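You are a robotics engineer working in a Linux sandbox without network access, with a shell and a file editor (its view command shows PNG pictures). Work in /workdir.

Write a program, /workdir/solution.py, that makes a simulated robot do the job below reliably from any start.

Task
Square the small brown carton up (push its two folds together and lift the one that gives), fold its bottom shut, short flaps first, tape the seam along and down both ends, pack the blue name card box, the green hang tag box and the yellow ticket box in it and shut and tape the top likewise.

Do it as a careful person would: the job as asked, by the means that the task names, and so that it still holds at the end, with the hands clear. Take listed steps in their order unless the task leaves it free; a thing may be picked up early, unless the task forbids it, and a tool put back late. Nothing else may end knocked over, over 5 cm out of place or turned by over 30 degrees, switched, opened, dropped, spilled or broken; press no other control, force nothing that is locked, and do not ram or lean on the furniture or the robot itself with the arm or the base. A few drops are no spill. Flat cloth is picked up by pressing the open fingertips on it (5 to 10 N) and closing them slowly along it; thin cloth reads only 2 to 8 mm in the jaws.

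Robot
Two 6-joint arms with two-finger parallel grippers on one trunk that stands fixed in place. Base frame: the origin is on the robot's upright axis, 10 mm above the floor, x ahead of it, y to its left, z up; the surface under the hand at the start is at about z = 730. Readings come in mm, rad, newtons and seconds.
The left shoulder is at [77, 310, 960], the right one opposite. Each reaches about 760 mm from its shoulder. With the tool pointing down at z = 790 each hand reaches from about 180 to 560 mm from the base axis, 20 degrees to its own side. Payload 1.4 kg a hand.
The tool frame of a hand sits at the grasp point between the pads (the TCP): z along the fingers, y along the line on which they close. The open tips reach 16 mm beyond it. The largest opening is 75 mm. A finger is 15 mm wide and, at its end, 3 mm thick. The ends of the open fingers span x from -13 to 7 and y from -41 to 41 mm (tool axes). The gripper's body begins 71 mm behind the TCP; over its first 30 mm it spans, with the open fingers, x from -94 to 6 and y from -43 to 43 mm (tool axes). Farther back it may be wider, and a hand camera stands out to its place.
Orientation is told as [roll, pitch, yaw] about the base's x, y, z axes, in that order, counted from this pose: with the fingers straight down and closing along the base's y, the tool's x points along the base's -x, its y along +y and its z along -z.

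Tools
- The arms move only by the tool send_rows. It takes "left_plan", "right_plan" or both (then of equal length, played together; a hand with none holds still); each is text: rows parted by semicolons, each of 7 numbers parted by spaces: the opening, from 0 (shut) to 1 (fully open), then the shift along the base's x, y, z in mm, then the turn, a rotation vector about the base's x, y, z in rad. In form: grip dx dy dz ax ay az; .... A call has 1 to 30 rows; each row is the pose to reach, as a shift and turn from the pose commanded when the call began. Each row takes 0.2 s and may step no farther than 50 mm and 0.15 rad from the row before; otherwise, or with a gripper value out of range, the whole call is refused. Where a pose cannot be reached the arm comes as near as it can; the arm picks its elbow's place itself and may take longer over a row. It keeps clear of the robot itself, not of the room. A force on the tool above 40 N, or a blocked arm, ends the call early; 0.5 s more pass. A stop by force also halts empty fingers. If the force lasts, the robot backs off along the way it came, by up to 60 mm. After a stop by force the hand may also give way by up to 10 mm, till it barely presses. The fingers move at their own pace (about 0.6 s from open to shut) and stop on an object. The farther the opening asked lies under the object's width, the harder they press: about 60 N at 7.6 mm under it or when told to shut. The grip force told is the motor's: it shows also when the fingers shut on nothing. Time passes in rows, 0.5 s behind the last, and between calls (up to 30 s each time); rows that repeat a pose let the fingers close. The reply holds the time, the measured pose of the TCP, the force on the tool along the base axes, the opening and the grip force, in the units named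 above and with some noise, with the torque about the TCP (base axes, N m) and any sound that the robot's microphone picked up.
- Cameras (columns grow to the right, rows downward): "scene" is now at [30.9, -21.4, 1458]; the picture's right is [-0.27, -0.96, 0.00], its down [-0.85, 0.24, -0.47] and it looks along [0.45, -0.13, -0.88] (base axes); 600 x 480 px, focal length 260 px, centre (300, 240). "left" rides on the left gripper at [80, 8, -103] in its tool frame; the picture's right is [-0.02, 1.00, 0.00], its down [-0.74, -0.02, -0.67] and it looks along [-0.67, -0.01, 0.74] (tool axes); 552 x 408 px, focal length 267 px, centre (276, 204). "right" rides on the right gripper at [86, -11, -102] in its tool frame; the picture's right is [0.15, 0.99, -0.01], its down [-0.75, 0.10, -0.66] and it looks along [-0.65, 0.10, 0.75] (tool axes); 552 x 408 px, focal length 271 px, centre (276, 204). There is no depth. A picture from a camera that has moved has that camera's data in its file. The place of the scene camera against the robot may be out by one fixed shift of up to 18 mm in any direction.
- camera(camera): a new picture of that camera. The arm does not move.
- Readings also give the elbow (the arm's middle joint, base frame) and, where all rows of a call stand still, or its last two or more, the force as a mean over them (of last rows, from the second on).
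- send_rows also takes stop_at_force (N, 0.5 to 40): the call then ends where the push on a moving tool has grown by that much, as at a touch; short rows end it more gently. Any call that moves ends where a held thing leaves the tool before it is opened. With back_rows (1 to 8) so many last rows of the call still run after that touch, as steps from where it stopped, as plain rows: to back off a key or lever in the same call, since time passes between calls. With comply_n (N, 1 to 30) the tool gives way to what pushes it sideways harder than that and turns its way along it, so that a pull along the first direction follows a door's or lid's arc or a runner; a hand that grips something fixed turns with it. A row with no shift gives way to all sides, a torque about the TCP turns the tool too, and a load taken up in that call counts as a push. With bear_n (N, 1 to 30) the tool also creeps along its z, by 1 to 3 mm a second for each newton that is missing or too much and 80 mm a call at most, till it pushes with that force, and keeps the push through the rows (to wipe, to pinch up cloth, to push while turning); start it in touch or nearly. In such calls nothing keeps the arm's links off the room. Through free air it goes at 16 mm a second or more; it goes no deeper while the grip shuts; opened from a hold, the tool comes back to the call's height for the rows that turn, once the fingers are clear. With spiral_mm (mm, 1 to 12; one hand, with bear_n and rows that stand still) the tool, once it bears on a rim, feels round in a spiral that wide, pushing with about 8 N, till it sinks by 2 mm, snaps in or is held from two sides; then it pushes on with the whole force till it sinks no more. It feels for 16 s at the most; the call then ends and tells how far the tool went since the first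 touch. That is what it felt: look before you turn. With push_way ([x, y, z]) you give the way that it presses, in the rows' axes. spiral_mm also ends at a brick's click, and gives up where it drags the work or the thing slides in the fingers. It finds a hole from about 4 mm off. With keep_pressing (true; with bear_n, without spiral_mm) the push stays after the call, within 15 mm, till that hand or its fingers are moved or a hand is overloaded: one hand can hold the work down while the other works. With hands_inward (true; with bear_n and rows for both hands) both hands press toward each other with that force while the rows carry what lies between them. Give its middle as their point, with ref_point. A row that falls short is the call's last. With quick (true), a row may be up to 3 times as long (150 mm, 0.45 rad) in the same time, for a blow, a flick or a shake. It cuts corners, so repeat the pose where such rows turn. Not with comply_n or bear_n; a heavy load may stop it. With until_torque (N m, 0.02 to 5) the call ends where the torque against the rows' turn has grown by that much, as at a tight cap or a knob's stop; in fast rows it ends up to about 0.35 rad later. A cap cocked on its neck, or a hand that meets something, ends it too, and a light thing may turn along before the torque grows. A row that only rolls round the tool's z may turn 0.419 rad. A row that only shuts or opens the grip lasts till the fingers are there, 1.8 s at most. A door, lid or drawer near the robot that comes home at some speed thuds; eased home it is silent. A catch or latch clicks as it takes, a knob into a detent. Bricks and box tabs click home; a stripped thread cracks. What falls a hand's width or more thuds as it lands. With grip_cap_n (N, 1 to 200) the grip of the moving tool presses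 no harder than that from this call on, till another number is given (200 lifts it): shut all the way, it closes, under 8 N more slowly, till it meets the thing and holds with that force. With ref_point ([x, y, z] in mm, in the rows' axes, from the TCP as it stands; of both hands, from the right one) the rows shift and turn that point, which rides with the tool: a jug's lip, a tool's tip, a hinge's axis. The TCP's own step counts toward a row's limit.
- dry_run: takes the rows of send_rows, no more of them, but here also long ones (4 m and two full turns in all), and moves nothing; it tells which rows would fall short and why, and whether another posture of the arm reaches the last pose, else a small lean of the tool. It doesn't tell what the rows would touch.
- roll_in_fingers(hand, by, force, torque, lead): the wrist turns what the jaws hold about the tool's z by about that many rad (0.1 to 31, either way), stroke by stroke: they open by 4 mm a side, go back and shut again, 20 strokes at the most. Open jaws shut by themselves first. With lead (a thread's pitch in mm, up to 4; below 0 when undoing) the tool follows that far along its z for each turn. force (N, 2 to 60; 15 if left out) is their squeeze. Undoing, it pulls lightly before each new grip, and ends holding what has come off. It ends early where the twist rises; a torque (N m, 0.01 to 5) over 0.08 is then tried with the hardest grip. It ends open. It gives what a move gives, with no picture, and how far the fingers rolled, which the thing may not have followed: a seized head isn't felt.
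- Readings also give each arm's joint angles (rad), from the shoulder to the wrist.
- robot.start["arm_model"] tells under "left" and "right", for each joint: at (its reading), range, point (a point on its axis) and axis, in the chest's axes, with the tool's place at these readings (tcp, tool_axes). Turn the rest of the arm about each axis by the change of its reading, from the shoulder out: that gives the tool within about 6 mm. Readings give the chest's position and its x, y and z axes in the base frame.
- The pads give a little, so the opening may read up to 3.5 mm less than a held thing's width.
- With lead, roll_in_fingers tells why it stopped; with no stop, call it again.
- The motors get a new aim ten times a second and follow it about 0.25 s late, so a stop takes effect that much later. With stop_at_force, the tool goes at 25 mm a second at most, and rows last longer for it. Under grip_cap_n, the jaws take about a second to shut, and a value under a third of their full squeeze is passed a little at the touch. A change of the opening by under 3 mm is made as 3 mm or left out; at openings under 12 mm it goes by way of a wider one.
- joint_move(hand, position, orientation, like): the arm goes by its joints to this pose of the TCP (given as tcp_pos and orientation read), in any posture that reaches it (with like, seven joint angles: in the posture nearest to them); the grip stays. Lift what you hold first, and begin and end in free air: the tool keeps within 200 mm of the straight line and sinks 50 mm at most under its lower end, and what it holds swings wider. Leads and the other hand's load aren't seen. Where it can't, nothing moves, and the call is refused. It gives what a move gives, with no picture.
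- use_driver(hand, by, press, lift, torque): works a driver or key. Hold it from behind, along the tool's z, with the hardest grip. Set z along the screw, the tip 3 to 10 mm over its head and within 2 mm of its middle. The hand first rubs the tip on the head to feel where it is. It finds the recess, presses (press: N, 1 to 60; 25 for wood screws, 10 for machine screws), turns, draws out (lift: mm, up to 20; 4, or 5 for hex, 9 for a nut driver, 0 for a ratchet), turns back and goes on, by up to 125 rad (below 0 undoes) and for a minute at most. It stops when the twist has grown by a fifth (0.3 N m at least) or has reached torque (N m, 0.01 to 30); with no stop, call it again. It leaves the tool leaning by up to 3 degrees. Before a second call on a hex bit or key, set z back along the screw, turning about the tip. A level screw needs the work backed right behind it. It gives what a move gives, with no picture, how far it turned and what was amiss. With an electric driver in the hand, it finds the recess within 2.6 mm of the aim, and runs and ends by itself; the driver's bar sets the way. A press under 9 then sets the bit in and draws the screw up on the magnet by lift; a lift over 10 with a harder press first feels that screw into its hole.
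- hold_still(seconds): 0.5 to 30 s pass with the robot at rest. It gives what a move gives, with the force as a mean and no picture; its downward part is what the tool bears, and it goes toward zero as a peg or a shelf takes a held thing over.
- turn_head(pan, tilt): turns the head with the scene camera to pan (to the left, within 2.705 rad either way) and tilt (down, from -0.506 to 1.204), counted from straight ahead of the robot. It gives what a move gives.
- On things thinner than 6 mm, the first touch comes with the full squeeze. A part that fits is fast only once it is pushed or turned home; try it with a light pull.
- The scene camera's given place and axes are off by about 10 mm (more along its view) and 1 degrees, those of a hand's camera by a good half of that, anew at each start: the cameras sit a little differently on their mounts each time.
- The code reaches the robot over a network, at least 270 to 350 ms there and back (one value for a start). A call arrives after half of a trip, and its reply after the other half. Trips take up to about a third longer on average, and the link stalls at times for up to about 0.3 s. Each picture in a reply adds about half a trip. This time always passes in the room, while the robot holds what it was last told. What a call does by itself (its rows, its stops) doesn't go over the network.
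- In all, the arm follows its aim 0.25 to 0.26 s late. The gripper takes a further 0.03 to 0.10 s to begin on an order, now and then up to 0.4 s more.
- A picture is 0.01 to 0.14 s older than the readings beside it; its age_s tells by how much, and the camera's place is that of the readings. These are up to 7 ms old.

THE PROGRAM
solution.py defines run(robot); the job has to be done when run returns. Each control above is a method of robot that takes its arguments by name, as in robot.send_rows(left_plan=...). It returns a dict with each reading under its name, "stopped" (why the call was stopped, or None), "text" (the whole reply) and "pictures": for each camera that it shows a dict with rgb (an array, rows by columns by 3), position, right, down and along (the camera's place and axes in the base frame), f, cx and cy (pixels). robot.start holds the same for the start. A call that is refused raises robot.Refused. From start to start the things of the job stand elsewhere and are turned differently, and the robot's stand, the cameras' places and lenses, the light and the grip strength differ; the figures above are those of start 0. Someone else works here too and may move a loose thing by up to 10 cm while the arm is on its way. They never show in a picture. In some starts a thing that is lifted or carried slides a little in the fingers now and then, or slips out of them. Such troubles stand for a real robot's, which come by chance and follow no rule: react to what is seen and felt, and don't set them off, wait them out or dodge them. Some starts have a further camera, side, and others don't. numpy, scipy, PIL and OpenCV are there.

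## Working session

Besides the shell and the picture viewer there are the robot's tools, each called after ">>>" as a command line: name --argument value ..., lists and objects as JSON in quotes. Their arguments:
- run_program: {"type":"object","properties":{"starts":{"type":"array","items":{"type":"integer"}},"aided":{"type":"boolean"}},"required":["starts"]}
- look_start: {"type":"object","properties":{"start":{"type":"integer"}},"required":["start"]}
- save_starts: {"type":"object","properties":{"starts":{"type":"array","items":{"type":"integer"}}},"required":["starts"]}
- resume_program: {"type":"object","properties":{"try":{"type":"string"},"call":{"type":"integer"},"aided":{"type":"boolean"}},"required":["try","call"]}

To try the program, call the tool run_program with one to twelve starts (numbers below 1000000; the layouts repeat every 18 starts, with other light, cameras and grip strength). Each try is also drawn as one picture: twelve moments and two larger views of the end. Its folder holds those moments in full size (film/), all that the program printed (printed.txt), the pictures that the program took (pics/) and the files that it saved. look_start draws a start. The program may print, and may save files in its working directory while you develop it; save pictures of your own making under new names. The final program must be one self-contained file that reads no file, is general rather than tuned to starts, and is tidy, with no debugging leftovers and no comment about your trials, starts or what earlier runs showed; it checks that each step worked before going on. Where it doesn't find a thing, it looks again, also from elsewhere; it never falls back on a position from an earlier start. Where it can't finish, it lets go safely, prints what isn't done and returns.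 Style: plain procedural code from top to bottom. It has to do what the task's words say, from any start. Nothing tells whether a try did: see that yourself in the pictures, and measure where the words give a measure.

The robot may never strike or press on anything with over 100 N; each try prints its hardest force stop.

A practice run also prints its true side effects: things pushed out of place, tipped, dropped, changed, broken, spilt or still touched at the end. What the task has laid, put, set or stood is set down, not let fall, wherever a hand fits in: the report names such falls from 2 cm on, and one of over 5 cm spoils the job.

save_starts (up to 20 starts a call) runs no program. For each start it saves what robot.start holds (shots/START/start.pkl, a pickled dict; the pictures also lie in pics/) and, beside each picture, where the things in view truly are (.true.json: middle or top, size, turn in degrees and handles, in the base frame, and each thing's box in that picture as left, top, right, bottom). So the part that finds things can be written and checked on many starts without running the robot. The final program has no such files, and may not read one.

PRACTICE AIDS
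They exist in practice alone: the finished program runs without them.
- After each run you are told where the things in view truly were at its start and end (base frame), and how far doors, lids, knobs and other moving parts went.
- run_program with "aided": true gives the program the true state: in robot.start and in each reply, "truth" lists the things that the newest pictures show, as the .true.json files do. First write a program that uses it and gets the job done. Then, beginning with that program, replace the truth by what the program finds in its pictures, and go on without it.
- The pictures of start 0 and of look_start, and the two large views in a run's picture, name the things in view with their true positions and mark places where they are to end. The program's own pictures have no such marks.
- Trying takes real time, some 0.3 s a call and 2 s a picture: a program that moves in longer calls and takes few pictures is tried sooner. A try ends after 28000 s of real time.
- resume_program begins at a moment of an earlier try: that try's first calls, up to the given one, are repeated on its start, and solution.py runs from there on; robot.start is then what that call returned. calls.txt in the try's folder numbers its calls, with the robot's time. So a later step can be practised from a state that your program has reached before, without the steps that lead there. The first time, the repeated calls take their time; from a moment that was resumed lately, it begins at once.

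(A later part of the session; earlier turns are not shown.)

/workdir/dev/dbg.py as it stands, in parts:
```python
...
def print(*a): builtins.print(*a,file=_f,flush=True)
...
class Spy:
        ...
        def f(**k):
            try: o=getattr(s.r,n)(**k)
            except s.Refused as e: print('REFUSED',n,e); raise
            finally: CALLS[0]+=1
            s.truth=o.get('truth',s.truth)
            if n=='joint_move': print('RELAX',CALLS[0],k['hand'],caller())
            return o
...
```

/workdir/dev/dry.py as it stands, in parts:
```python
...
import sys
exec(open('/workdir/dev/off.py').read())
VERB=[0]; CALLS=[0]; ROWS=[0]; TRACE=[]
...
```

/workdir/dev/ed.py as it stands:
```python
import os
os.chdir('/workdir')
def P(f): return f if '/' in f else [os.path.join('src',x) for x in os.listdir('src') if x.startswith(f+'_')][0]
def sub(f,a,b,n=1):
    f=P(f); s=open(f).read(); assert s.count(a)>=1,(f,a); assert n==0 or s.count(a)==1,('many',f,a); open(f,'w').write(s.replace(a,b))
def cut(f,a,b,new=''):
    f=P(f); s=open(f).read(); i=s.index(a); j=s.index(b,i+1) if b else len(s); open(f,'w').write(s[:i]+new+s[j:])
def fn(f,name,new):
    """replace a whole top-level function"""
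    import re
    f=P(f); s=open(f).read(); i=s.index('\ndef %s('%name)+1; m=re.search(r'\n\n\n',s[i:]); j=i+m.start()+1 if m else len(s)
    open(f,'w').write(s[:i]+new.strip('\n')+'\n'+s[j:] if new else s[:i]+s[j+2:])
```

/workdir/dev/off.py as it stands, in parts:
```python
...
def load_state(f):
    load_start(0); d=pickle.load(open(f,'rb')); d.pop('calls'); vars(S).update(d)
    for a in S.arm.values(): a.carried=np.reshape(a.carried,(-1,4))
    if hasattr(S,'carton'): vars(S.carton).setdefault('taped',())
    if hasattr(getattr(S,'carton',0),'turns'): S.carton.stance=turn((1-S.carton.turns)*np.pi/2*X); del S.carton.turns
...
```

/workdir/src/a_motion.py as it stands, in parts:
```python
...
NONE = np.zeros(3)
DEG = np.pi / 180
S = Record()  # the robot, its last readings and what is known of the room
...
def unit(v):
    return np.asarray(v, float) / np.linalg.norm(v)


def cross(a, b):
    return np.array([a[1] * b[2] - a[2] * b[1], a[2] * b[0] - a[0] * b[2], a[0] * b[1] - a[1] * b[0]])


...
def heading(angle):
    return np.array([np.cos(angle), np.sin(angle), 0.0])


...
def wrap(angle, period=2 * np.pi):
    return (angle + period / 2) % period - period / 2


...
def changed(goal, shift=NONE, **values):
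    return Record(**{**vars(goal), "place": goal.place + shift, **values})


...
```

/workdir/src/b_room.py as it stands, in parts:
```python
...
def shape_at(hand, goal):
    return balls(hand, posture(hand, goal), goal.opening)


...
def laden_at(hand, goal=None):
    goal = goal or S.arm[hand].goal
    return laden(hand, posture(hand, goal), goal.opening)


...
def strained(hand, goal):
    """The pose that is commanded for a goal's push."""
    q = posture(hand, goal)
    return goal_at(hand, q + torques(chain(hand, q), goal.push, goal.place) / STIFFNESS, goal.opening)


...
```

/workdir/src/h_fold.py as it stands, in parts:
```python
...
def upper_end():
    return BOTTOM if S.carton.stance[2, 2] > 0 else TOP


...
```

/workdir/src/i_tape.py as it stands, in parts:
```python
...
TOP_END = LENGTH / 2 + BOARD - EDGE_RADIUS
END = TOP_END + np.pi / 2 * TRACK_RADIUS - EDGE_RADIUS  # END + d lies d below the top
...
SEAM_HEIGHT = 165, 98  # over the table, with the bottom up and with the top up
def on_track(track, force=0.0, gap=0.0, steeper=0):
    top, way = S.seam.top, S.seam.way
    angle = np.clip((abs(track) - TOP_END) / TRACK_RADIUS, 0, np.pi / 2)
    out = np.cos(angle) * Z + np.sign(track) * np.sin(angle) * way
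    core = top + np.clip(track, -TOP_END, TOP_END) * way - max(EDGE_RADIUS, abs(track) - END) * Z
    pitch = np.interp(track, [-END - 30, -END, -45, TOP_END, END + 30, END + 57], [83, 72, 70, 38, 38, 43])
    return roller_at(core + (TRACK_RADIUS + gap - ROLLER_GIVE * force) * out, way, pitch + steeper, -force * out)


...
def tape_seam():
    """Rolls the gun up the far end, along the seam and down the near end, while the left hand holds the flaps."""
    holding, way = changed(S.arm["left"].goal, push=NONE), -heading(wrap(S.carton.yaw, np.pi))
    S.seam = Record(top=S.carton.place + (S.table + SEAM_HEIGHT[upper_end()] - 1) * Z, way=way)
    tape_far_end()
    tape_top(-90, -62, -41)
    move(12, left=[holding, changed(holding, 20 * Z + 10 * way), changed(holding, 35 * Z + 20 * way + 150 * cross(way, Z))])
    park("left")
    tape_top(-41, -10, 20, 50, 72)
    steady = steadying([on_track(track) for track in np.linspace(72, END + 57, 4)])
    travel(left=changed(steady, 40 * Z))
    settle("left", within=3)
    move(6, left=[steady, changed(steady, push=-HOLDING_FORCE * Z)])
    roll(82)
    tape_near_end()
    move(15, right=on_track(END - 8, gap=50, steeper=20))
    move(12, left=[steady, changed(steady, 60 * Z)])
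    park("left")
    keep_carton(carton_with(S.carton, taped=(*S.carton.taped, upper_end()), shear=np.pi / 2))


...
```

```bash
cd /workdir && for s in 54 59 61; do echo == $s; grep "^T " runs/079_start$s/out.txt; sed -n '/^STEP 6/,$p' runs/079_start$s/out.txt | grep -v "^##.*pushed True" | cut -c1-210; done
```

```text
== 54
T [448 17] [-5 12]
T [438 45] [-8 16]
STEP 6 folding the long bottom flaps call 134 t 343.7 cpu 16
CARRY_CARTON 134
SEE 145 BOTTOM_UP [443 14] yaw -5 sh 83 0.57  | C[435 -57 847] y-5 t90
BEND_LONG_FLAP 145
SEE 154 BOTTOM_UP [444 13] yaw -4 sh 86 0.63  | C[438 -57 847] y-4 t90
BEND_LONG_FLAP 154
SEE 164 BOTTOM_UP [445 7] yaw -2 sh 85 0.66  | C[441 -63 847] y-3 t90
SEE 178 BOTTOM_UP [445 6] yaw -2 sh 86 0.68  | C[439 -64 847] y-3 t90
STEP 7 taping the bottom call 178 t 478.3 cpu 19
  meas 180 r tape ok 0.48 [549 -557] -6 off [-2 2] -0 t0
  meas 182 r tape ok 0.55 [546 -558] -6 off [-5 1] -0 t0
GUN 187 (-72, 10, -1) 21.8
  meas 192 r tape ok 0.52 [506 -545] 32 off [-0 2] -0 t0
  meas 195 r tape ok 0.60 [502 -550] 32 off [-4 -3] -0 t0
GUN 202 (-52, 12, 1) 21.8
  land True 248 f-120,-54 -113,-53 -113,-52 -113,-47 -112,-42R -113,-38R -113,-38 -113,-36 -113,-31 -113,-30 -113,-25 -113,-20 -112,-14R f-86,11R -84,9R | C[439 -66 847] y-2 t90 bb=90 fb=90 lb=90 sh=88 [-0 1 1]
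  top 252 -34,10RRR | C[439 -66 847] y-2 t90 bb=90 fb=90 lb=90 sh=88 [2 -1 -0]
NOTE 253 tape_seam<shut_and_tape ['left hand out of reach, : row 6 (row 6: the arm would meet the other arm; short by 6.0 mm and 0.017 rad)'] [-46 20 107 23 17 -18]
NOTE 254 travel<park ['left hand out of reach, : row 1 (row 1: the arm would meet the other arm; short by 32.0 mm and 0.087 rad)'] [-46 20 107 23 17 -18]
NOTE 255 shy_away<travel ['left hand out of reach, : row 1 (row 1: the arm would meet the other arm; short by 23.0 mm and 0.087 rad)'] [-46 20 107 23 17 -18]
NOTE 256 travel<park ['left hand out of reach, : row 1 (row 1: the arm would meet the other arm; short by 33.0 mm and 0.087 rad)'] [-46 20 107 23 17 -18]
NOTE 257 shy_away<travel ['left hand out of reach, : row 1 (row 1: the arm would meet the other arm; short by 23.0 mm and 0.087 rad)'] [-46 20 107 23 17 -18]
NOTE 258 travel<park ['left hand out of reach, : row 1 (row 1: the arm would meet the other arm; short by 33.0 mm and 0.087 rad)'] [-46 20 107 23 17 -18]
NOTE 259 shy_away<travel ['left hand out of reach, : row 1 (row 1: the arm would meet the other arm; short by 23.0 mm and 0.087 rad)'] [-46 20 107 23 17 -18]
NOTE 260 travel<park ['left hand out of reach, : row 1 (row 1: the arm would meet the other arm; short by 33.0 mm and 0.087 rad)'] [-46 20 107 23 17 -18]
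NOTE 261 shy_away<travel ['left hand out of reach, : row 1 (row 1: the arm would meet the other arm; short by 24.0 mm and 0.087 rad)'] [-46 20 107 23 17 -18]
FAILED 261 Failed('the left arm is held up on its way') travel:464<park:472<tape_seam:1998<shut_and_tape:2015<steps:2205<main:2290<run:2215
## 264 crash  bb=90 fb=90 lb=90 sh=88
== 59
T [430 41] [-6 2]
T [456 43] [-7 3]
STEP 6 folding the long bottom flaps call 181 t 475.9 cpu 19
CARRY_CARTON 181
SEE 190 BOTTOM_UP [427 38] yaw -6 sh 85 0.68  | C[413 -35 853] y-7 t90
BEND_LONG_FLAP 190
SEE 199 BOTTOM_UP [429 37] yaw -6 sh 86 0.71  | C[417 -36 853] y-6 t90
BEND_LONG_FLAP 199
SEE 208 BOTTOM_UP [431 31] yaw -5 sh 86 0.67  | C[418 -41 853] y-6 t90 bb=20
SEE 222 BOTTOM_UP [429 32] yaw -6 sh 85 0.63  | C[418 -41 853] y-6 t90
STEP 7 taping the bottom call 222 t 604.9 cpu 23
  meas 224 r tape ok 0.49 [467 -505] -39 off [-0 5] 0 t0
  meas 226 r tape ok 0.61 [466 -508] -39 off [-1 2] 0 t0
GUN 232 (-72, 10, -1) 21.8
  meas 240 r tape NO 0.29 [473 -501] -88 off [4 -10] 1 t0
  meas 242 r tape ok 0.36 [472 -494] -87 off [3 -3] 2 t0
  meas 245 r tape ok 0.47 [470 -489] -89 off [1 2] 0 t0
GUN 251 (-52, 12, 1) 21.8
NOTE 262 travel<tape_far_end ['stopped in row 16 (right hand): the held thing left the tool; '] [3 29 86 32 14 -81]
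RELAX 265 right travel<tape_far_end
RELAX 267 right travel<tape_far_end
RELAX 269 right travel<tape_far_end
FAILED 269 Failed('the right arm is held up on its way') travel:464<tape_far_end:1961<tape_seam:1995<shut_and_tape:2015<steps:2205<main:2290<run:2215
## 272 crash  C[430 -51 853] y-5 t90 bb=78 fb=79 lb=89 rb=89 sh=88
== 61
T [428 36] [-5 0]
T [454 46] [-6 2]
STEP 6 folding the long bottom flaps call 146 t 392.8 cpu 17
CARRY_CARTON 146
SEE 156 BOTTOM_UP [427 34] yaw -6 sh 86 0.53  | C[416 -32 866] y-6 t90
BEND_LONG_FLAP 156
SEE 166 BOTTOM_UP [427 41] yaw -7 sh 85 0.48  | C[418 -25 866] y-7 t90
BEND_LONG_FLAP 166
SEE 175 BOTTOM_UP [427 33] yaw -7 sh 86 0.56  | C[418 -33 866] y-6 t90 bb=20
SEE 189 BOTTOM_UP [427 31] yaw -7 sh 86 0.59  | C[418 -34 866] y-6 t90
STEP 7 taping the bottom call 189 t 524.3 cpu 20
  meas 191 r tape ok 0.60 [530 -600] -6 off [-7 -4] 0 t0
  meas 193 r tape ok 0.56 [531 -601] -6 off [-6 -5] 0 t0
GUN 201 (-72, 22, -1) 21.8
  meas 206 r tape ok 0.56 [498 -585] 30 off [-4 -6] 0 t0
  meas 209 r tape ok 0.56 [493 -589] 29 off [-9 -10] -1 t0
GUN 218 (-52, 12, 1) 21.8
  land True 267 f-120,-53 -114,-54 -114,-53 -114,-48 -114,-46 -114,-40R -114,-36R -114,-33 -114,-29 -114,-26 -114,-24 -113,-20 -114,-17 -113,-14R f-88,13 -87,11R | C[417 -34 866] y-6 t90 bb=90 fb=90 lb=91 sh=87
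  top 271 -36,12RRR | C[417 -34 866] y-6 t90 bb=90 fb=90 lb=91 sh=87 [3 3 1]
NOTE 272 tape_seam<shut_and_tape ['left hand out of reach, : row 6 (row 6: the arm would meet the other arm; short by 12.0 mm and 0.052 rad)'] [-45 14 111 30 25 -33]
NOTE 273 travel<park ['left hand out of reach, : row 1 (row 1: the arm would meet the other arm; short by 27.0 mm and 0.087 rad)'] [-45 14 111 30 25 -33]
NOTE 274 shy_away<travel ['left hand out of reach, : row 1 (row 1: the arm would meet the other arm; short by 20.0 mm and 0.07 rad)'] [-45 14 111 30 25 -33]
NOTE 275 travel<park ['left hand out of reach, : row 1 (row 1: the arm would meet the other arm; short by 26.0 mm and 0.087 rad)'] [-45 14 111 30 25 -33]
NOTE 276 shy_away<travel ['left hand out of reach, : row 1 (row 1: the arm would meet the other arm; short by 20.0 mm and 0.07 rad)'] [-45 14 111 30 25 -33]
NOTE 277 travel<park ['left hand out of reach, : row 1 (row 1: the arm would meet the other arm; short by 27.0 mm and 0.087 rad)'] [-45 14 111 30 25 -33]
NOTE 278 shy_away<travel ['left hand out of reach, : row 1 (row 1: the arm would meet the other arm; short by 21.0 mm and 0.07 rad)'] [-45 14 111 30 25 -33]
NOTE 279 travel<park ['left hand out of reach, : row 1 (row 1: the arm would meet the other arm; short by 27.0 mm and 0.087 rad)'] [-45 14 111 30 25 -33]
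NOTE 280 shy_away<travel ['left hand out of reach, : row 1 (row 1: the arm would meet the other arm; short by 20.0 mm and 0.07 rad)'] [-45 14 111 30 25 -33]
FAILED 280 Failed('the left arm is held up on its way') travel:464<park:472<tape_seam:1998<shut_and_tape:2015<steps:2205<main:2290<run:2215
## 283 crash  C[417 -34 866] y-6 t90 bb=90 fb=90 lb=91 sh=87
```

```bash
cd /workdir && cat dev/off.py; ls runs/079_start54 runs/079_start54/film
```

```text
"""offline helper: loads src parts into one namespace"""
import glob,pickle,json,sys
for f in sorted(glob.glob('/workdir/src/[a-y]_*.py')): exec(compile(open(f).read(),f,'exec'))
np.set_printoptions(precision=2,suppress=True,linewidth=200)
class Fake:
    def __init__(s,st): s.start=st
    def camera(s,camera): return s.start
def load_start(i):
    st=pickle.load(open(f'/workdir/shots/{i}/start.pkl','rb')); wake(Fake(st)); learn_cameras(); S.table=740; S.things={}
    T={}
    for f in glob.glob(f'/workdir/shots/{i}/pics/*.true.json'):
        for t in json.load(open(f))['things']: T[t['name']]=t
    return T
def tile(ims,cols,out='/workdir/dev/m1.png',scale=1):
    ims=[cv2.resize(np.clip(i,0,255).astype(np.uint8),None,fx=scale,fy=scale,interpolation=cv2.INTER_AREA if scale<1 else cv2.INTER_CUBIC) for i in ims]
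    ims=[i if i.ndim==3 else np.dstack([i]*3) for i in ims]
    h=max(i.shape[0] for i in ims); w=max(i.shape[1] for i in ims); M=np.zeros((h*((len(ims)+cols-1)//cols),w*cols,3),np.uint8)
    for k,i in enumerate(ims): M[k//cols*h:k//cols*h+i.shape[0],k%cols*w:k%cols*w+i.shape[1]]=i
    cv2.imwrite(out,M[...,::-1])
def draw(im,v,solids,col=(255,0,0),k=1):
    for s in solids:
        cv2.polylines(im,[cv2.convexHull(np.round(((project(v,corners(s))+0.5)*k-0.5)*16).astype(np.int32))],True,col,1,cv2.LINE_AA,4)
def load_views(d):
    load_start(0); V,T,S.camera=pickle.load(open(d+'/views.pkl','rb'))
    for _,v in V: v.rgb=v.rgb.astype(np.float32)
    return V,T
def load_state(f):
    load_start(0); d=pickle.load(open(f,'rb')); d.pop('calls'); vars(S).update(d)
    for a in S.arm.values(): a.carried=np.reshape(a.carried,(-1,4))
    if hasattr(S,'carton'): vars(S.carton).setdefault('taped',())
    if hasattr(getattr(S,'carton',0),'turns'): S.carton.stance=turn((1-S.carton.turns)*np.pi/2*X); del S.carton.turns
def load_pic(f,name='scene',joints=None):
    j=json.load(open(f[:-4]+'.json')); j['rgb']=cv2.imread(f)[...,::-1]; return j
def view_of(f,name='scene'):
    p=load_pic(f); S.robot=Fake({'pictures':{name:p}}); v=look(name); v.arms=[np.zeros((1,4))]; return v
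def hand_view(f):
    name='left' if 'left' in f else 'right'; p=load_pic(f); c=S.camera[name]; R=picture_axes(p)@c.axes.T; t=np.array(p['position'])-R@c.place
    v=view_of(f,name); v.joints=joints_for(name,t,R); return located(v)
def rectified(v,o,a,b,ra,rb,k=3):
    A,B=np.meshgrid(np.arange(*ra,1/k),np.arange(*rb,1/k)); im=np.clip(sample(v.rgb,project(v,o+A[...,None]*a+B[...,None]*b)),0,255).astype(np.uint8).copy()
    for x in range(int(np.ceil(ra[0]/10))*10,ra[1],10):
        u=int((x-ra[0])*k); cv2.line(im,(u,0),(u,8),(255,255,255))
        if x%20==0: cv2.putText(im,str(x),(u-10,20),0,0.35,(255,255,255))
    return im
runs/079_start54:
calls.txt
film
film.png
out.txt
pics
printed.txt
see_070_c.png
see_078_c.png
see_099_c.png
see_110_c.png
see_134_c.png
see_145_c.png
see_154_c.png
see_164_c.png
see_178_c.png
solution.py
state_00.pkl
state_01.pkl
state_02.pkl
state_03.pkl
state_04.pkl
state_05.pkl
state_06.pkl
state_07.pkl
state_crash.pkl
state_gun7.pkl
state_held7.pkl

runs/079_start54/film:
00_0s.png
01_34s.png
02_75s.png
03_109s.png
04_151s.png
05_196s.png
06_297s.png
07_376s.png
08_462s.png
09_504s.png
10_581s.png
11_632s.png
```

View /workdir/runs/079_start54/film.png

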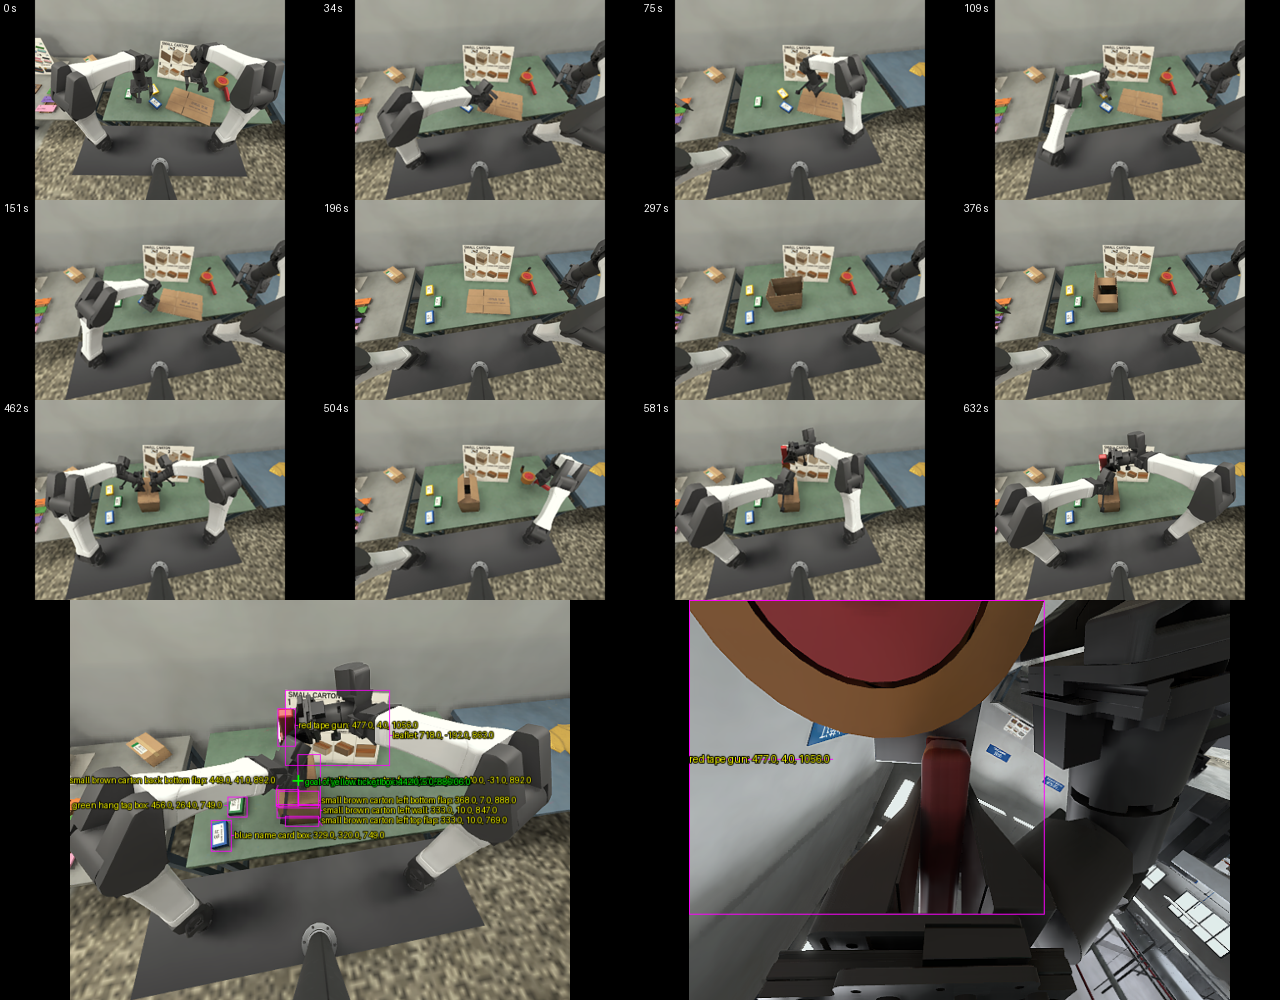

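```bash
cd /workdir && cat > /tmp/g.py <<'EOF'
exec(open('/workdir/dev/off.py').read())
def who(a,b):
    D=np.linalg.norm(a[:, None, :3] - b[:, :3], axis=2) - a[:, None, 3] - b[:, 3]; i,j=np.unravel_index(D.argmin(),D.shape); return '%.0f(%d,%d)'%(D.min(),i,j), unit(a[i,:3]-b[j,:3])
for s,tag in ((54,7),(61,7),(56,7),(56,14),(57,7),(58,7),(60,7)):
    load_state(f'/workdir/runs/079_start{s}/state_held{tag}.pkl')
    holding, way = changed(S.arm["left"].goal, push=NONE), -heading(wrap(S.carton.yaw, np.pi))
    S.seam = Record(top=S.carton.place + (S.table + SEAM_HEIGHT[upper_end()] - 1) * Z, way=way)
    print(s,tag,S.taping[upper_end()].swivel/DEG)
    for t in (-62,-41,-34):
        r=shape_at('right',strained('right',on_track(t,6.5)))
        gs=[strained('left',S.arm['left'].goal),holding,changed(holding,20*Z+10*way)]+[changed(holding,20*Z+10*way+p*(15*Z+10*way+150*cross(way,Z))) for p in (.1,.2,.4)]
        print('  ',t,[who(shape_at('left',g),r)[0] for g in gs],who(shape_at('left',gs[2]),r)[1], 'gun',who(shape_at('left',holding),laden_at('right',on_track(t,6.5))[:13])[0])
EOF
python3 /tmp/g.py
```

```text
54 7 11.72910343040477
   -62 ['61(23,4)', '32(23,14)', '27(11,4)', '31(11,4)', '35(11,2)', '50(11,0)'] [-0.8   0.15 -0.58] gun 35(10,11)
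   -41 ['39(23,4)', '10(23,8)', '8(15,4)', '8(11,2)', '12(11,2)', '28(11,0)'] [-0.85  0.34 -0.41] gun 14(10,11)
   -34 ['27(23,4)', '-2(23,8)', '-4(15,4)', '-4(11,2)', '2(11,0)', '20(11,0)'] [-0.75  0.44 -0.49] gun 5(10,11)
61 7 0.3045148045067872
   -62 ['50(23,6)', '19(23,14)', '17(11,4)', '22(11,4)', '29(11,2)', '46(11,2)'] [-0.83  0.28 -0.49] gun 37(11,11)
   -41 ['25(23,4)', '-2(23,14)', '-3(11,4)', '-1(11,2)', '6(11,2)', '27(11,0)'] [-0.52  0.39 -0.76] gun 16(11,11)
   -34 ['13(23,4)', '-11(23,14)', '-12(15,4)', '-13(11,2)', '-2(11,2)', '22(11,0)'] [-0.79  0.57 -0.23] gun 7(11,11)
56 7 4.044959393579217
   -62 ['66(23,6)', '37(15,4)', '33(11,4)', '36(11,4)', '41(11,2)', '55(11,0)'] [-0.8   0.05 -0.59] gun 44(10,11)
   -41 ['43(23,6)', '17(23,14)', '13(15,4)', '13(11,2)', '18(11,2)', '33(11,0)'] [-0.88  0.16 -0.45] gun 23(11,11)
   -34 ['30(23,4)', '5(23,8)', '1(15,4)', '2(11,2)', '7(11,0)', '24(11,0)'] [-0.81  0.26 -0.53] gun 13(11,11)
56 14 28.216528037982215
   -62 ['77(23,4)', '32(10,0)', '35(10,0)', '43(11,4)', '50(11,4)', '65(11,2)'] [-0.83  0.56 -0.06] gun 38(10,11)
   -41 ['56(23,2)', '17(10,0)', '15(10,0)', '22(11,2)', '27(11,2)', '45(11,0)'] [-0.56  0.83 -0.05] gun 17(10,11)
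   -34 ['46(23,2)', '9(15,2)', '6(11,4)', '10(11,2)', '17(11,2)', '37(11,0)'] [-0.63  0.41 -0.66] gun 8(10,11)
57 7 3.3576062972068508
   -62 ['60(23,6)', '28(23,14)', '27(11,4)', '30(11,4)', '36(11,2)', '50(11,2)'] [-0.81  0.15 -0.56] gun 41(10,11)
   -41 ['37(23,4)', '6(23,14)', '7(23,14)', '8(11,2)', '12(11,2)', '28(11,0)'] [-0.8   0.57 -0.2 ] gun 20(10,11)
   -34 ['25(23,4)', '-4(23,8)', '-5(15,4)', '-4(11,2)', '1(11,2)', '20(11,0)'] [-0.82  0.36 -0.45] gun 11(10,11)
58 7 0.5360485086158918
   -62 ['57(23,6)', '23(23,14)', '24(11,4)', '28(11,4)', '32(11,2)', '47(11,0)'] [-0.77  0.21 -0.6 ] gun 39(11,11)
   -41 ['33(23,4)', '2(23,14)', '1(23,14)', '5(11,2)', '9(11,2)', '27(11,0)'] [-0.76  0.61 -0.22] gun 18(11,11)
   -34 ['21(23,4)', '-9(23,8)', '-10(23,14)', '-7(11,2)', '-1(11,0)', '19(11,0)'] [-0.66  0.72 -0.22] gun 9(11,11)
60 7 9.233896370827814
   -62 ['63(23,6)', '36(15,4)', '31(11,4)', '35(11,4)', '39(11,2)', '53(11,0)'] [-0.81  0.04 -0.58] gun 38(10,11)
   -41 ['39(23,4)', '16(23,14)', '11(15,4)', '12(11,2)', '16(11,2)', '31(11,0)'] [-0.88  0.19 -0.43] gun 17(10,11)
   -34 ['27(23,4)', '3(23,8)', '-0(15,4)', '0(11,2)', '5(11,0)', '22(11,0)'] [-0.81  0.29 -0.5 ] gun 9(10,11)
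```

```bash
cd /workdir && cat > /tmp/ed2.py <<'EOF'
exec(open('/workdir/dev/ed.py').read())
sub('i','[-END - 30, -END, -45, TOP_END, END + 30, END + 57], [83, 72, 70, 38, 38, 43])','[-END - 30, -END, -90, -40, TOP_END, END + 30, END + 57], [83, 72, 73, 79, 38, 38, 43])')
sub('i','changed(holding, 20 * Z + 10 * way), changed(holding, 35 * Z + 20 * way + 150 * cross(way, Z))])','changed(holding, 16 * Z + 14 * way), changed(holding, 30 * Z + 20 * way + 150 * cross(way, Z))])')
EOF
python3 /tmp/ed2.py; sed -i 's/for t in (-62,-41,-34):/print(I(posture("right",on_track(-41))\/DEG), I(posture("right",strained("right",on_track(-41,6.5)))\/DEG), [round(reach_margin("right",[on_track(t)])\/DEG) for t in (-END-54,-END,-90,-41,0,40,72)])\n    for t in (-41,):/; 1a I=lambda v:np.round(v).astype(int)' /tmp/g.py; python3 /tmp/g.py
```

```text
54 7 11.72910343040477
[ 21  20  86  10  62 -34] [ 21  22  89  14  60 -34] [20, 25, 26, 26, 34, 44, 31]
   -41 ['78(23,4)', '47(10,0)', '44(11,4)', '47(11,4)', '50(11,2)', '61(11,0)'] [-0.81  0.11 -0.58] gun 32(10,11)
61 7 0.3045148045067872
[ 25  16  88   6  54 -28] [ 25  19  91  11  53 -28] [26, 30, 32, 32, 42, 48, 37]
   -41 ['65(23,6)', '38(15,4)', '34(11,4)', '37(11,4)', '42(11,2)', '55(11,0)'] [-0.83  0.21 -0.52] gun 35(11,11)
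56 7 4.044959393579217
[ 26  19  84  17  66 -39] [ 26  21  87  20  63 -39] [17, 20, 21, 21, 27, 36, 30]
   -41 ['82(23,6)', '54(15,4)', '49(11,4)', '52(11,4)', '55(11,2)', '67(11,0)'] [-0.81  0.   -0.58] gun 41(10,11)
56 14 28.216528037982215
[ 33  24  97 -13  47 -24] [ 33  26 100  -8  45 -24] [32, 37, 39, 40, 51, 43, 34]
   -41 ['88(23,4)', '44(10,0)', '45(10,0)', '52(10,0)', '62(10,0)', '75(11,2)'] [-0.87  0.45 -0.19] gun 35(10,11)
57 7 3.3576062972068508
[ 22  17  87  10  60 -33] [ 22  19  90  14  58 -33] [22, 26, 27, 27, 35, 45, 33]
   -41 ['76(23,6)', '48(15,4)', '44(11,4)', '46(11,4)', '50(11,2)', '61(11,2)'] [-0.82  0.11 -0.57] gun 38(10,11)
58 7 0.5360485086158918
[ 25  18  88   5  55 -29] [ 25  20  91  10  54 -29] [25, 29, 31, 31, 40, 46, 35]
   -41 ['72(23,6)', '43(23,12)', '41(11,4)', '43(11,4)', '46(11,2)', '58(11,0)'] [-0.78  0.16 -0.6 ] gun 36(11,11)
60 7 9.233896370827814
[ 26  17  86  16  64 -37] [ 26  19  89  20  62 -37] [20, 24, 25, 25, 32, 42, 31]
   -41 ['79(23,6)', '52(15,4)', '48(11,4)', '51(11,4)', '54(11,2)', '65(11,0)'] [-0.82  0.   -0.58] gun 35(10,11)
```

```bash
cd /workdir && for s in 56 57 58 60; do echo == $s; grep "^T " runs/079_start$s/out.txt; sed -n '/^STEP 7/,$p' runs/079_start$s/out.txt | grep -v "^##.*pushed True\|meas.* ok" | cut -c1-230; done
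```

```text
== 56
T [395 51] [6 4]
T [432 110] [-6 28]
STEP 7 taping the bottom call 185 t 495.8 cpu 21
GUN 195 (-72, 10, -1) 21.9
NOTE 210 pick_gun<take_gun ['stopped in row 7 (right hand): the held thing left the tool; '] [-14 38 90 45 -13 -105]
GUN 211 (-52, 12, 1) 30.0
GUN 224 (-52, 12, 1) 21.9
  land True 266 f-119,-56 -113,-55 -112,-51 -112,-46RRR -112,-44 -112,-40R -112,-40 -112,-33 -112,-31 -112,-27 -112,-24 -112,-19R f-80,8R -83,6R | C[402 -33 850] y8 t90 bb=90 fb=90 ft=2 lb=90 sh=88 [-0 5 -0]
  top 270 -34,8RRR | C[402 -33 850] y8 t90 bb=90 fb=90 ft=2 lb=90 sh=88 [0 5 -2]
NOTE 271 tape_seam<shut_and_tape ['left hand out of reach, : row 9 (row 9: the arm would meet the other arm; short by 7.0 mm and 0.0 rad)'] [-53 9 113 30 32 -49]
NOTE 272 travel<park ['left hand out of reach, : row 1 (row 1: the arm would meet the other arm; short by 10.0 mm and 0.035 rad)'] [-53 9 113 30 32 -49]
RELAX 276 left travel<park
  top 282 82,4RRRRRR | C[402 -32 850] y8 t90 bb=90 fb=90 lb=90 sh=88 [2 5 -1]
  land True 298 91,4R 96,5 100,4 103,4R f131,-29 125,-27R | C[404 -31 850] y8 t90 bb=90 fb=90 lb=90 sh=88 [-4 5 -6]
NOTE 305 cut_tape<tape_near_end ['heard: snap']
  cut 306 125,-33 125,-38 125,-42R | C[404 -30 850] y8 t90 bb=90 fb=90 lb=90 sh=88 [0 4 -7]
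SEE 315 BOTTOM_UP [397 35] yaw 8 sh 90 0.72  | C[404 -30 850] y8 t90 sh=88
[-0.44 -0.53 -0.73] 0.5090361913863659
[ 0.85  0.14 -0.5 ] 0.8644492650708111
STEP 8 turning the carton over call 322 t 781.3 cpu 31
TIP_ON_END 322
SEE 338 ON_END [363 32] yaw -6 sh 89 0.56  | C[355 -30 847] y85 t88 sh=88
CARRY_CARTON 338
SEE 348 TOP_UP [419 12] yaw 89 sh 86 0.66  | C[492 17 781] y-91 t90
INSPECT [417 13] [89 87 90 88 90 88 1 0 2 0] | C[492 17 781] y-91 t90 sh=88 
STEP 9 packing the blue name card box call 355 t 889.7 cpu 34
TAKE 366 blue True 60.2
INSPECT [424 12] [90 87 90 88 91 88 1 3 3 2] | C[498 17 781] y-90 t90 sh=88 
INSIDE blue name card box True
STEP 10 packing the green hang tag box call 381 t 957.0 cpu 35
TAKE 393 green False 30.0
TAKE 406 green True 59.1
INSPECT [415 12] [90 87 90 88 91 88 2 4 1 2] | C[490 17 781] y-90 t90 sh=88 b[40 -1 17] y0 t0 g[-34 0 17] y1 t0
INSIDE green hang tag box True
STEP 11 packing the yellow ticket box call 421 t 1053.6 cpu 37
TAKE 433 yellow True 59.1
INSPECT [415 12] [90 87 90 88 91 88 2 4 0 2] | C[490 17 781] y-90 t90 sh=88 
INSIDE yellow ticket box True
STEP 12 folding the short top flaps call 446 t 1112.5 cpu 39
SEE 465 TOP_UP [418 8] yaw 91 sh 91 0.73  | C[490 17 781] y-90 t90
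STEP 13 folding the long top flaps call 465 t 1153.0 cpu 39
CARRY_CARTON 465
SEE 474 TOP_UP [416 101] yaw 172 sh 91 0.74  | C[426 179 781] y-8 t90 lt=86 sh=88
BEND_LONG_FLAP 474
SEE 483 TOP_UP [416 100] yaw 173 sh 91 0.71  | C[424 178 781] y-7 t90 lt=86 sh=88
BEND_LONG_FLAP 483
SEE 493 TOP_UP [416 95] yaw 174 sh 91 0.62  | C[424 174 781] y-6 t90 ft=20 lt=86 sh=88
SEE 508 TOP_UP [418 95] yaw 174 sh 90 0.75  | C[424 174 781] y-6 t90 ft=46 lt=88 sh=88
STEP 14 taping the top call 508 t 1277.3 cpu 43
GUN 518 (-52, 12, 1) 21.9
NOTE 539 roll<up_far_end ['heard: snap, rip']
  land True 555 f-118,-55 -111,-54R -111,-51SR -111,-50 -111,-46 -111,-42R -111,-39 -111,-36 -111,-30 -111,-27 -111,-22R f-79,5 -81,2R | C[424 174 781] y-6 t90 bt=90 ft=90 lt=90 rt=90 sh=88 [-1 8 2]
  top 560 -34,3RR | C[424 174 781] y-6 t90 bt=90 ft=90 lt=90 rt=90 sh=88 [2 6 1]
  top 568 83,2RRRRRR | C[424 174 781] y-6 t90 bt=90 ft=90 lt=90 rt=90 sh=88 [2 5 0]
  land True 584 90,2R 94,2 99,2 102,1 106,2R f129,-31R 124,-33 | C[424 174 781] y-6 t90 bt=90 ft=90 lt=90 rt=90 sh=88 [-4 6 -5]
NOTE 590 cut_tape<tape_near_end ['heard: snap']
  cut 591 125,-37 124,-44 124,-45R | C[424 174 781] y-6 t90 bt=90 ft=90 lt=90 rt=90 sh=88 [2 5 -6]
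SEE 600 TOP_UP [418 96] yaw 173 sh 90 0.72  | C[424 174 781] y-6 t90 ft=90 lt=90 sh=88
[-0.63 -0.59 -0.5 ] 0.5605622741570965
[ 0.86 -0.12 -0.5 ] 0.8641134421504402
STEP 15 putting the tape gun back call 607 t 1484.3 cpu 47
GUN 619 (-72, 10, -1) 21.9
DONE call 625 t 1531.8
== 57
T [425 31] [-5 3]
T [452 49] [-6 1]
STEP 7 taping the bottom call 220 t 583.5 cpu 22
GUN 231 (-72, 10, -1) 21.8
GUN 245 (-52, 12, 1) 21.8
  land True 288 f-116,-56 -111,-55 -111,-51 -111,-47 -111,-44R -111,-40 -111,-37R -111,-32 -111,-30 -111,-26 -111,-25 -110,-20 -110,-18R f-84,11 -83,10R | C[424 -59 855] y-2 t90 bb=90 fb=90 lb=90 sh=88 [12 1 -2]
  top 292 -33,11RRR | C[424 -59 855] y-2 t90 bb=90 fb=90 lb=90 sh=88 [13 1 -3]
  top 300 83,7RRRRR | C[424 -59 855] y-2 t90 bb=90 fb=90 lb=90 sh=88 [14 3 -1]
  land True 316 92,6R 96,6 101,6 104,6 109,6R f133,-25 129,-24R | C[424 -59 855] y-2 t90 bb=90 fb=90 lb=90 sh=88 [9 5 -4]
NOTE 324 cut_tape<tape_near_end ['heard: snap']
  cut 325 129,-31 130,-38 130,-39 130,-43R | C[428 -61 855] y-1 t90 bb=90 fb=90 lb=90 sh=88 [13 3 -5]
SEE 335 BOTTOM_UP [428 9] yaw -2 sh 90 0.55  | C[428 -61 855] y-1 t90
[-0.62 -0.6  -0.5 ] 0.5950653633250064
[ 0.87  0.   -0.5 ] 0.8650781736592358
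STEP 8 turning the carton over call 342 t 829.1 cpu 28
TIP_ON_END 342
FAILED 355 Failed('the carton is not as it should be') locate_carton:1148<tip_on_end:1531<bring_carton:1544<turn_over:2119<steps:2205<main:2290<run:2215
## 358 crash  C[582 -20 852] y111 t87
== 58
T [419 41] [-6 1]
T [444 81] [-8 20]
STEP 7 taping the bottom call 180 t 476.4 cpu 20
GUN 190 (-72, 10, -1) 21.7
GUN 203 (-52, 12, 1) 21.7
  land True 249 f-124,-54 -119,-55 -119,-51 -119,-46R -119,-45 -118,-41 -118,-39 -118,-32R -118,-31 -120,-27 -121,-24 -121,-21 -121,-18R f-93,12R -92,10 | C[401 -41 853] y-5 t90 bb=90 fb=90 lb=90 sh=87 [-6 3 -5]
  top 253 -40,11RRR | C[401 -41 853] y-5 t90 bb=90 fb=90 lb=90 sh=87 [-5 2 -6]
  top 260 74,12RRRRR | C[401 -41 853] y-5 t90 bb=90 fb=90 lb=90 sh=87 [-4 1 -7]
  land True 272 84,12R 88,12 92,12 96,13R f127,-25 124,-24R | C[401 -41 853] y-5 t90 bb=90 fb=90 lb=90 sh=87 [-7 1 -10]
NOTE 283 cut_tape<tape_near_end ['heard: snap']
  cut 284 123,-26 123,-32 123,-38R | C[401 -41 853] y-5 t90 bb=90 fb=90 lb=90 sh=87 [-4 -0 -11]
SEE 293 BOTTOM_UP [419 29] yaw -5 sh 90 0.58  | C[401 -41 853] y-5 t90
[-0.73 -0.46 -0.5 ] 0.6906959785144369
[ 0.86 -0.09 -0.5 ] 0.8658353061696479
STEP 8 turning the carton over call 300 t 737.1 cpu 28
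TIP_ON_END 300
SEE 314 ON_END [417 24] yaw -5 sh 89 0.50  | C[409 -41 850] y86 t87 sh=87
CARRY_CARTON 314
NOTE 321 open_fingers<carry_carton ["left hand out of reach, : row 1 (row 1: the arm can't take that pose from this posture; short by 0.0 mm and 0.052 rad)"] [-36 11 120 18 24 -28]
RELAX 324 left travel<park
SEE 326 TOP_UP [417 9] yaw 88 sh 89 0.49  | C[482 10 784] y-93 t90
INSPECT [415 12] [88 86 90 88 90 88 1 -0 1 0] | C[482 10 784] y-93 t90 sh=87 
STEP 9 packing the blue name card box call 333 t 846.2 cpu 30
   easiest pack_box<pack left -21
   easiest move_box<pack_box left -8
DRAG 346 blue name card box [219 119] [350 384]
NOTE 347 travel<drag_box ["left hand out of reach, : row 24 (row 24: the arm would meet the robot's body; short by 4.0 mm and 0.035 rad)"] [-25 7 145 25 -25 -78]
RELAX 350 left travel<drag_box
   easiest pack_box<pack left 6
TAKE 373 blue True 58.8
INSPECT [423 10] [88 86 90 88 89 88 1 -0 -0 0] | C[490 10 784] y-92 t90 sh=87 
INSIDE blue name card box True
STEP 10 packing the green hang tag box call 389 t 1002.2 cpu 37
TAKE 401 green False 30.1
TAKE 414 green True 57.7
INSPECT [416 13] [89 87 90 88 90 88 2 -1 -2 0] | C[481 10 784] y-92 t90 sh=87 b[41 -1 15] y0 t0 g[-34 -2 15] y0 t0
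INSIDE green hang tag box True
STEP 11 packing the yellow ticket box call 432 t 1103.8 cpu 39
   easiest pack_box<pack left -27
   easiest move_box<pack_box left -6
DRAG 434 yellow ticket box [480 81] [482 276]
   easiest drag_box<move_box left -1
RELAX 436 left travel<drag_box
RELAX 438 left travel<drag_box
RELAX 440 left travel<drag_box
RELAX 442 left travel<drag_box
FAILED 442 Failed('the left arm is held up on its way') travel:464<drag_box:1203<move_box:1255<pack_box:2050<pack:2076<steps:2205<main:2290<run:2215
## 445 crash  C[477 8 784] y-99 t90 ft=-2 lt=82 sh=87
== 60
T [397 39] [5 9]
T [445 110] [-7 22]
STEP 7 taping the bottom call 188 t 506.3 cpu 21
GUN 199 (-52, 12, 1) 21.8
  land True 242 f-122,-55 -116,-56 -115,-50 -115,-48 -115,-42R -115,-38R -114,-37 -116,-34 -116,-30 -116,-26 -115,-25 -116,-21 -115,-18R f-85,10 -85,9R | C[401 -41 859] y6 t90 bb=90 fb=90 lb=90 sh=88 [4 -1 -2]
  top 246 -35,10RRR | C[401 -41 859] y6 t90 bb=90 fb=90 lb=90 sh=88 [5 -2 -3]
  top 254 78,7RRRRRR | C[401 -41 859] y6 t90 bb=90 fb=90 lb=90 sh=88 [7 0 -2]
  land True 270 88,6R 94,6 96,6 99,6 103,6R f128,-25 122,-23R | C[404 -40 859] y6 t90 bb=90 fb=90 lb=90 sh=88 [0 2 -6]
NOTE 277 cut_tape<tape_near_end ['heard: snap']
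  cut 278 123,-33 123,-37 123,-40R | C[404 -40 859] y6 t90 bb=90 fb=90 lb=90 sh=88 [3 0 -6]
SEE 287 BOTTOM_UP [397 30] yaw 6 sh 90 0.54  | C[404 -40 859] y6 t90 sh=88
[-0.62 -0.6  -0.5 ] 0.6827051120488201
[ 0.86  0.12 -0.5 ] 0.8649484764343486
STEP 8 turning the carton over call 294 t 723.8 cpu 25
TIP_ON_END 294
SEE 308 ON_END [350 36] yaw -8 sh 90 0.43  | C[342 -32 856] y82 t88 sh=88
CARRY_CARTON 308
SEE 318 TOP_UP [416 26] yaw 88 sh 81 0.59  | C[492 18 790] y-92 t90
INSPECT [414 19] [88 87 90 88 90 88 1 2 -0 1] | C[492 18 790] y-92 t90 sh=88 
STEP 9 packing the blue name card box call 325 t 830.7 cpu 27
TAKE 335 blue True 55.9
INSPECT [424 18] [89 88 90 88 90 88 1 2 1 2] | C[499 18 790] y-91 t90 sh=88 b[34 4 17] y0 t0
INSIDE blue name card box True
STEP 10 packing the green hang tag box call 349 t 895.4 cpu 28
TAKE 359 green True 55.2
INSPECT [416 18] [88 88 90 88 90 88 0 2 1 2] | C[493 18 790] y-91 t90 sh=88 b[40 4 17] y0 t0 g[-33 -1 17] y0 t0
INSIDE green hang tag box True
STEP 11 packing the yellow ticket box call 373 t 958.3 cpu 29
   easiest pack_box<pack left -12
TAKE 383 yellow True 55.2
   easiest pack_box<pack left -12
TAKE 397 yellow True 55.0
   easiest pack_box<pack left -11
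NOTE 410 take_box<move_box ['stopped in row 5 (left hand): the held thing left the tool; '] [-1 50 63 44 1 0]
TAKE 411 yellow False 31.6
   easiest pack_box<pack left -13
TAKE 423 yellow True 55.6
   easiest pack_box<pack left -13
TAKE 436 yellow True 55.2
   easiest pack_box<pack left -11
TAKE 450 yellow True 55.2
   easiest pack_box<pack left -10
TAKE 464 yellow True 55.2
   easiest pack_box<pack left -12
TAKE 478 yellow True 55.2
   easiest pack_box<pack left -14
TAKE 492 yellow True 55.0
FAILED 495 Failed('the yellow ticket box does not get into the carton') pack:2078<steps:2205<main:2290<run:2215
## 498 crash  C[493 18 790] y-91 t90 sh=88
```

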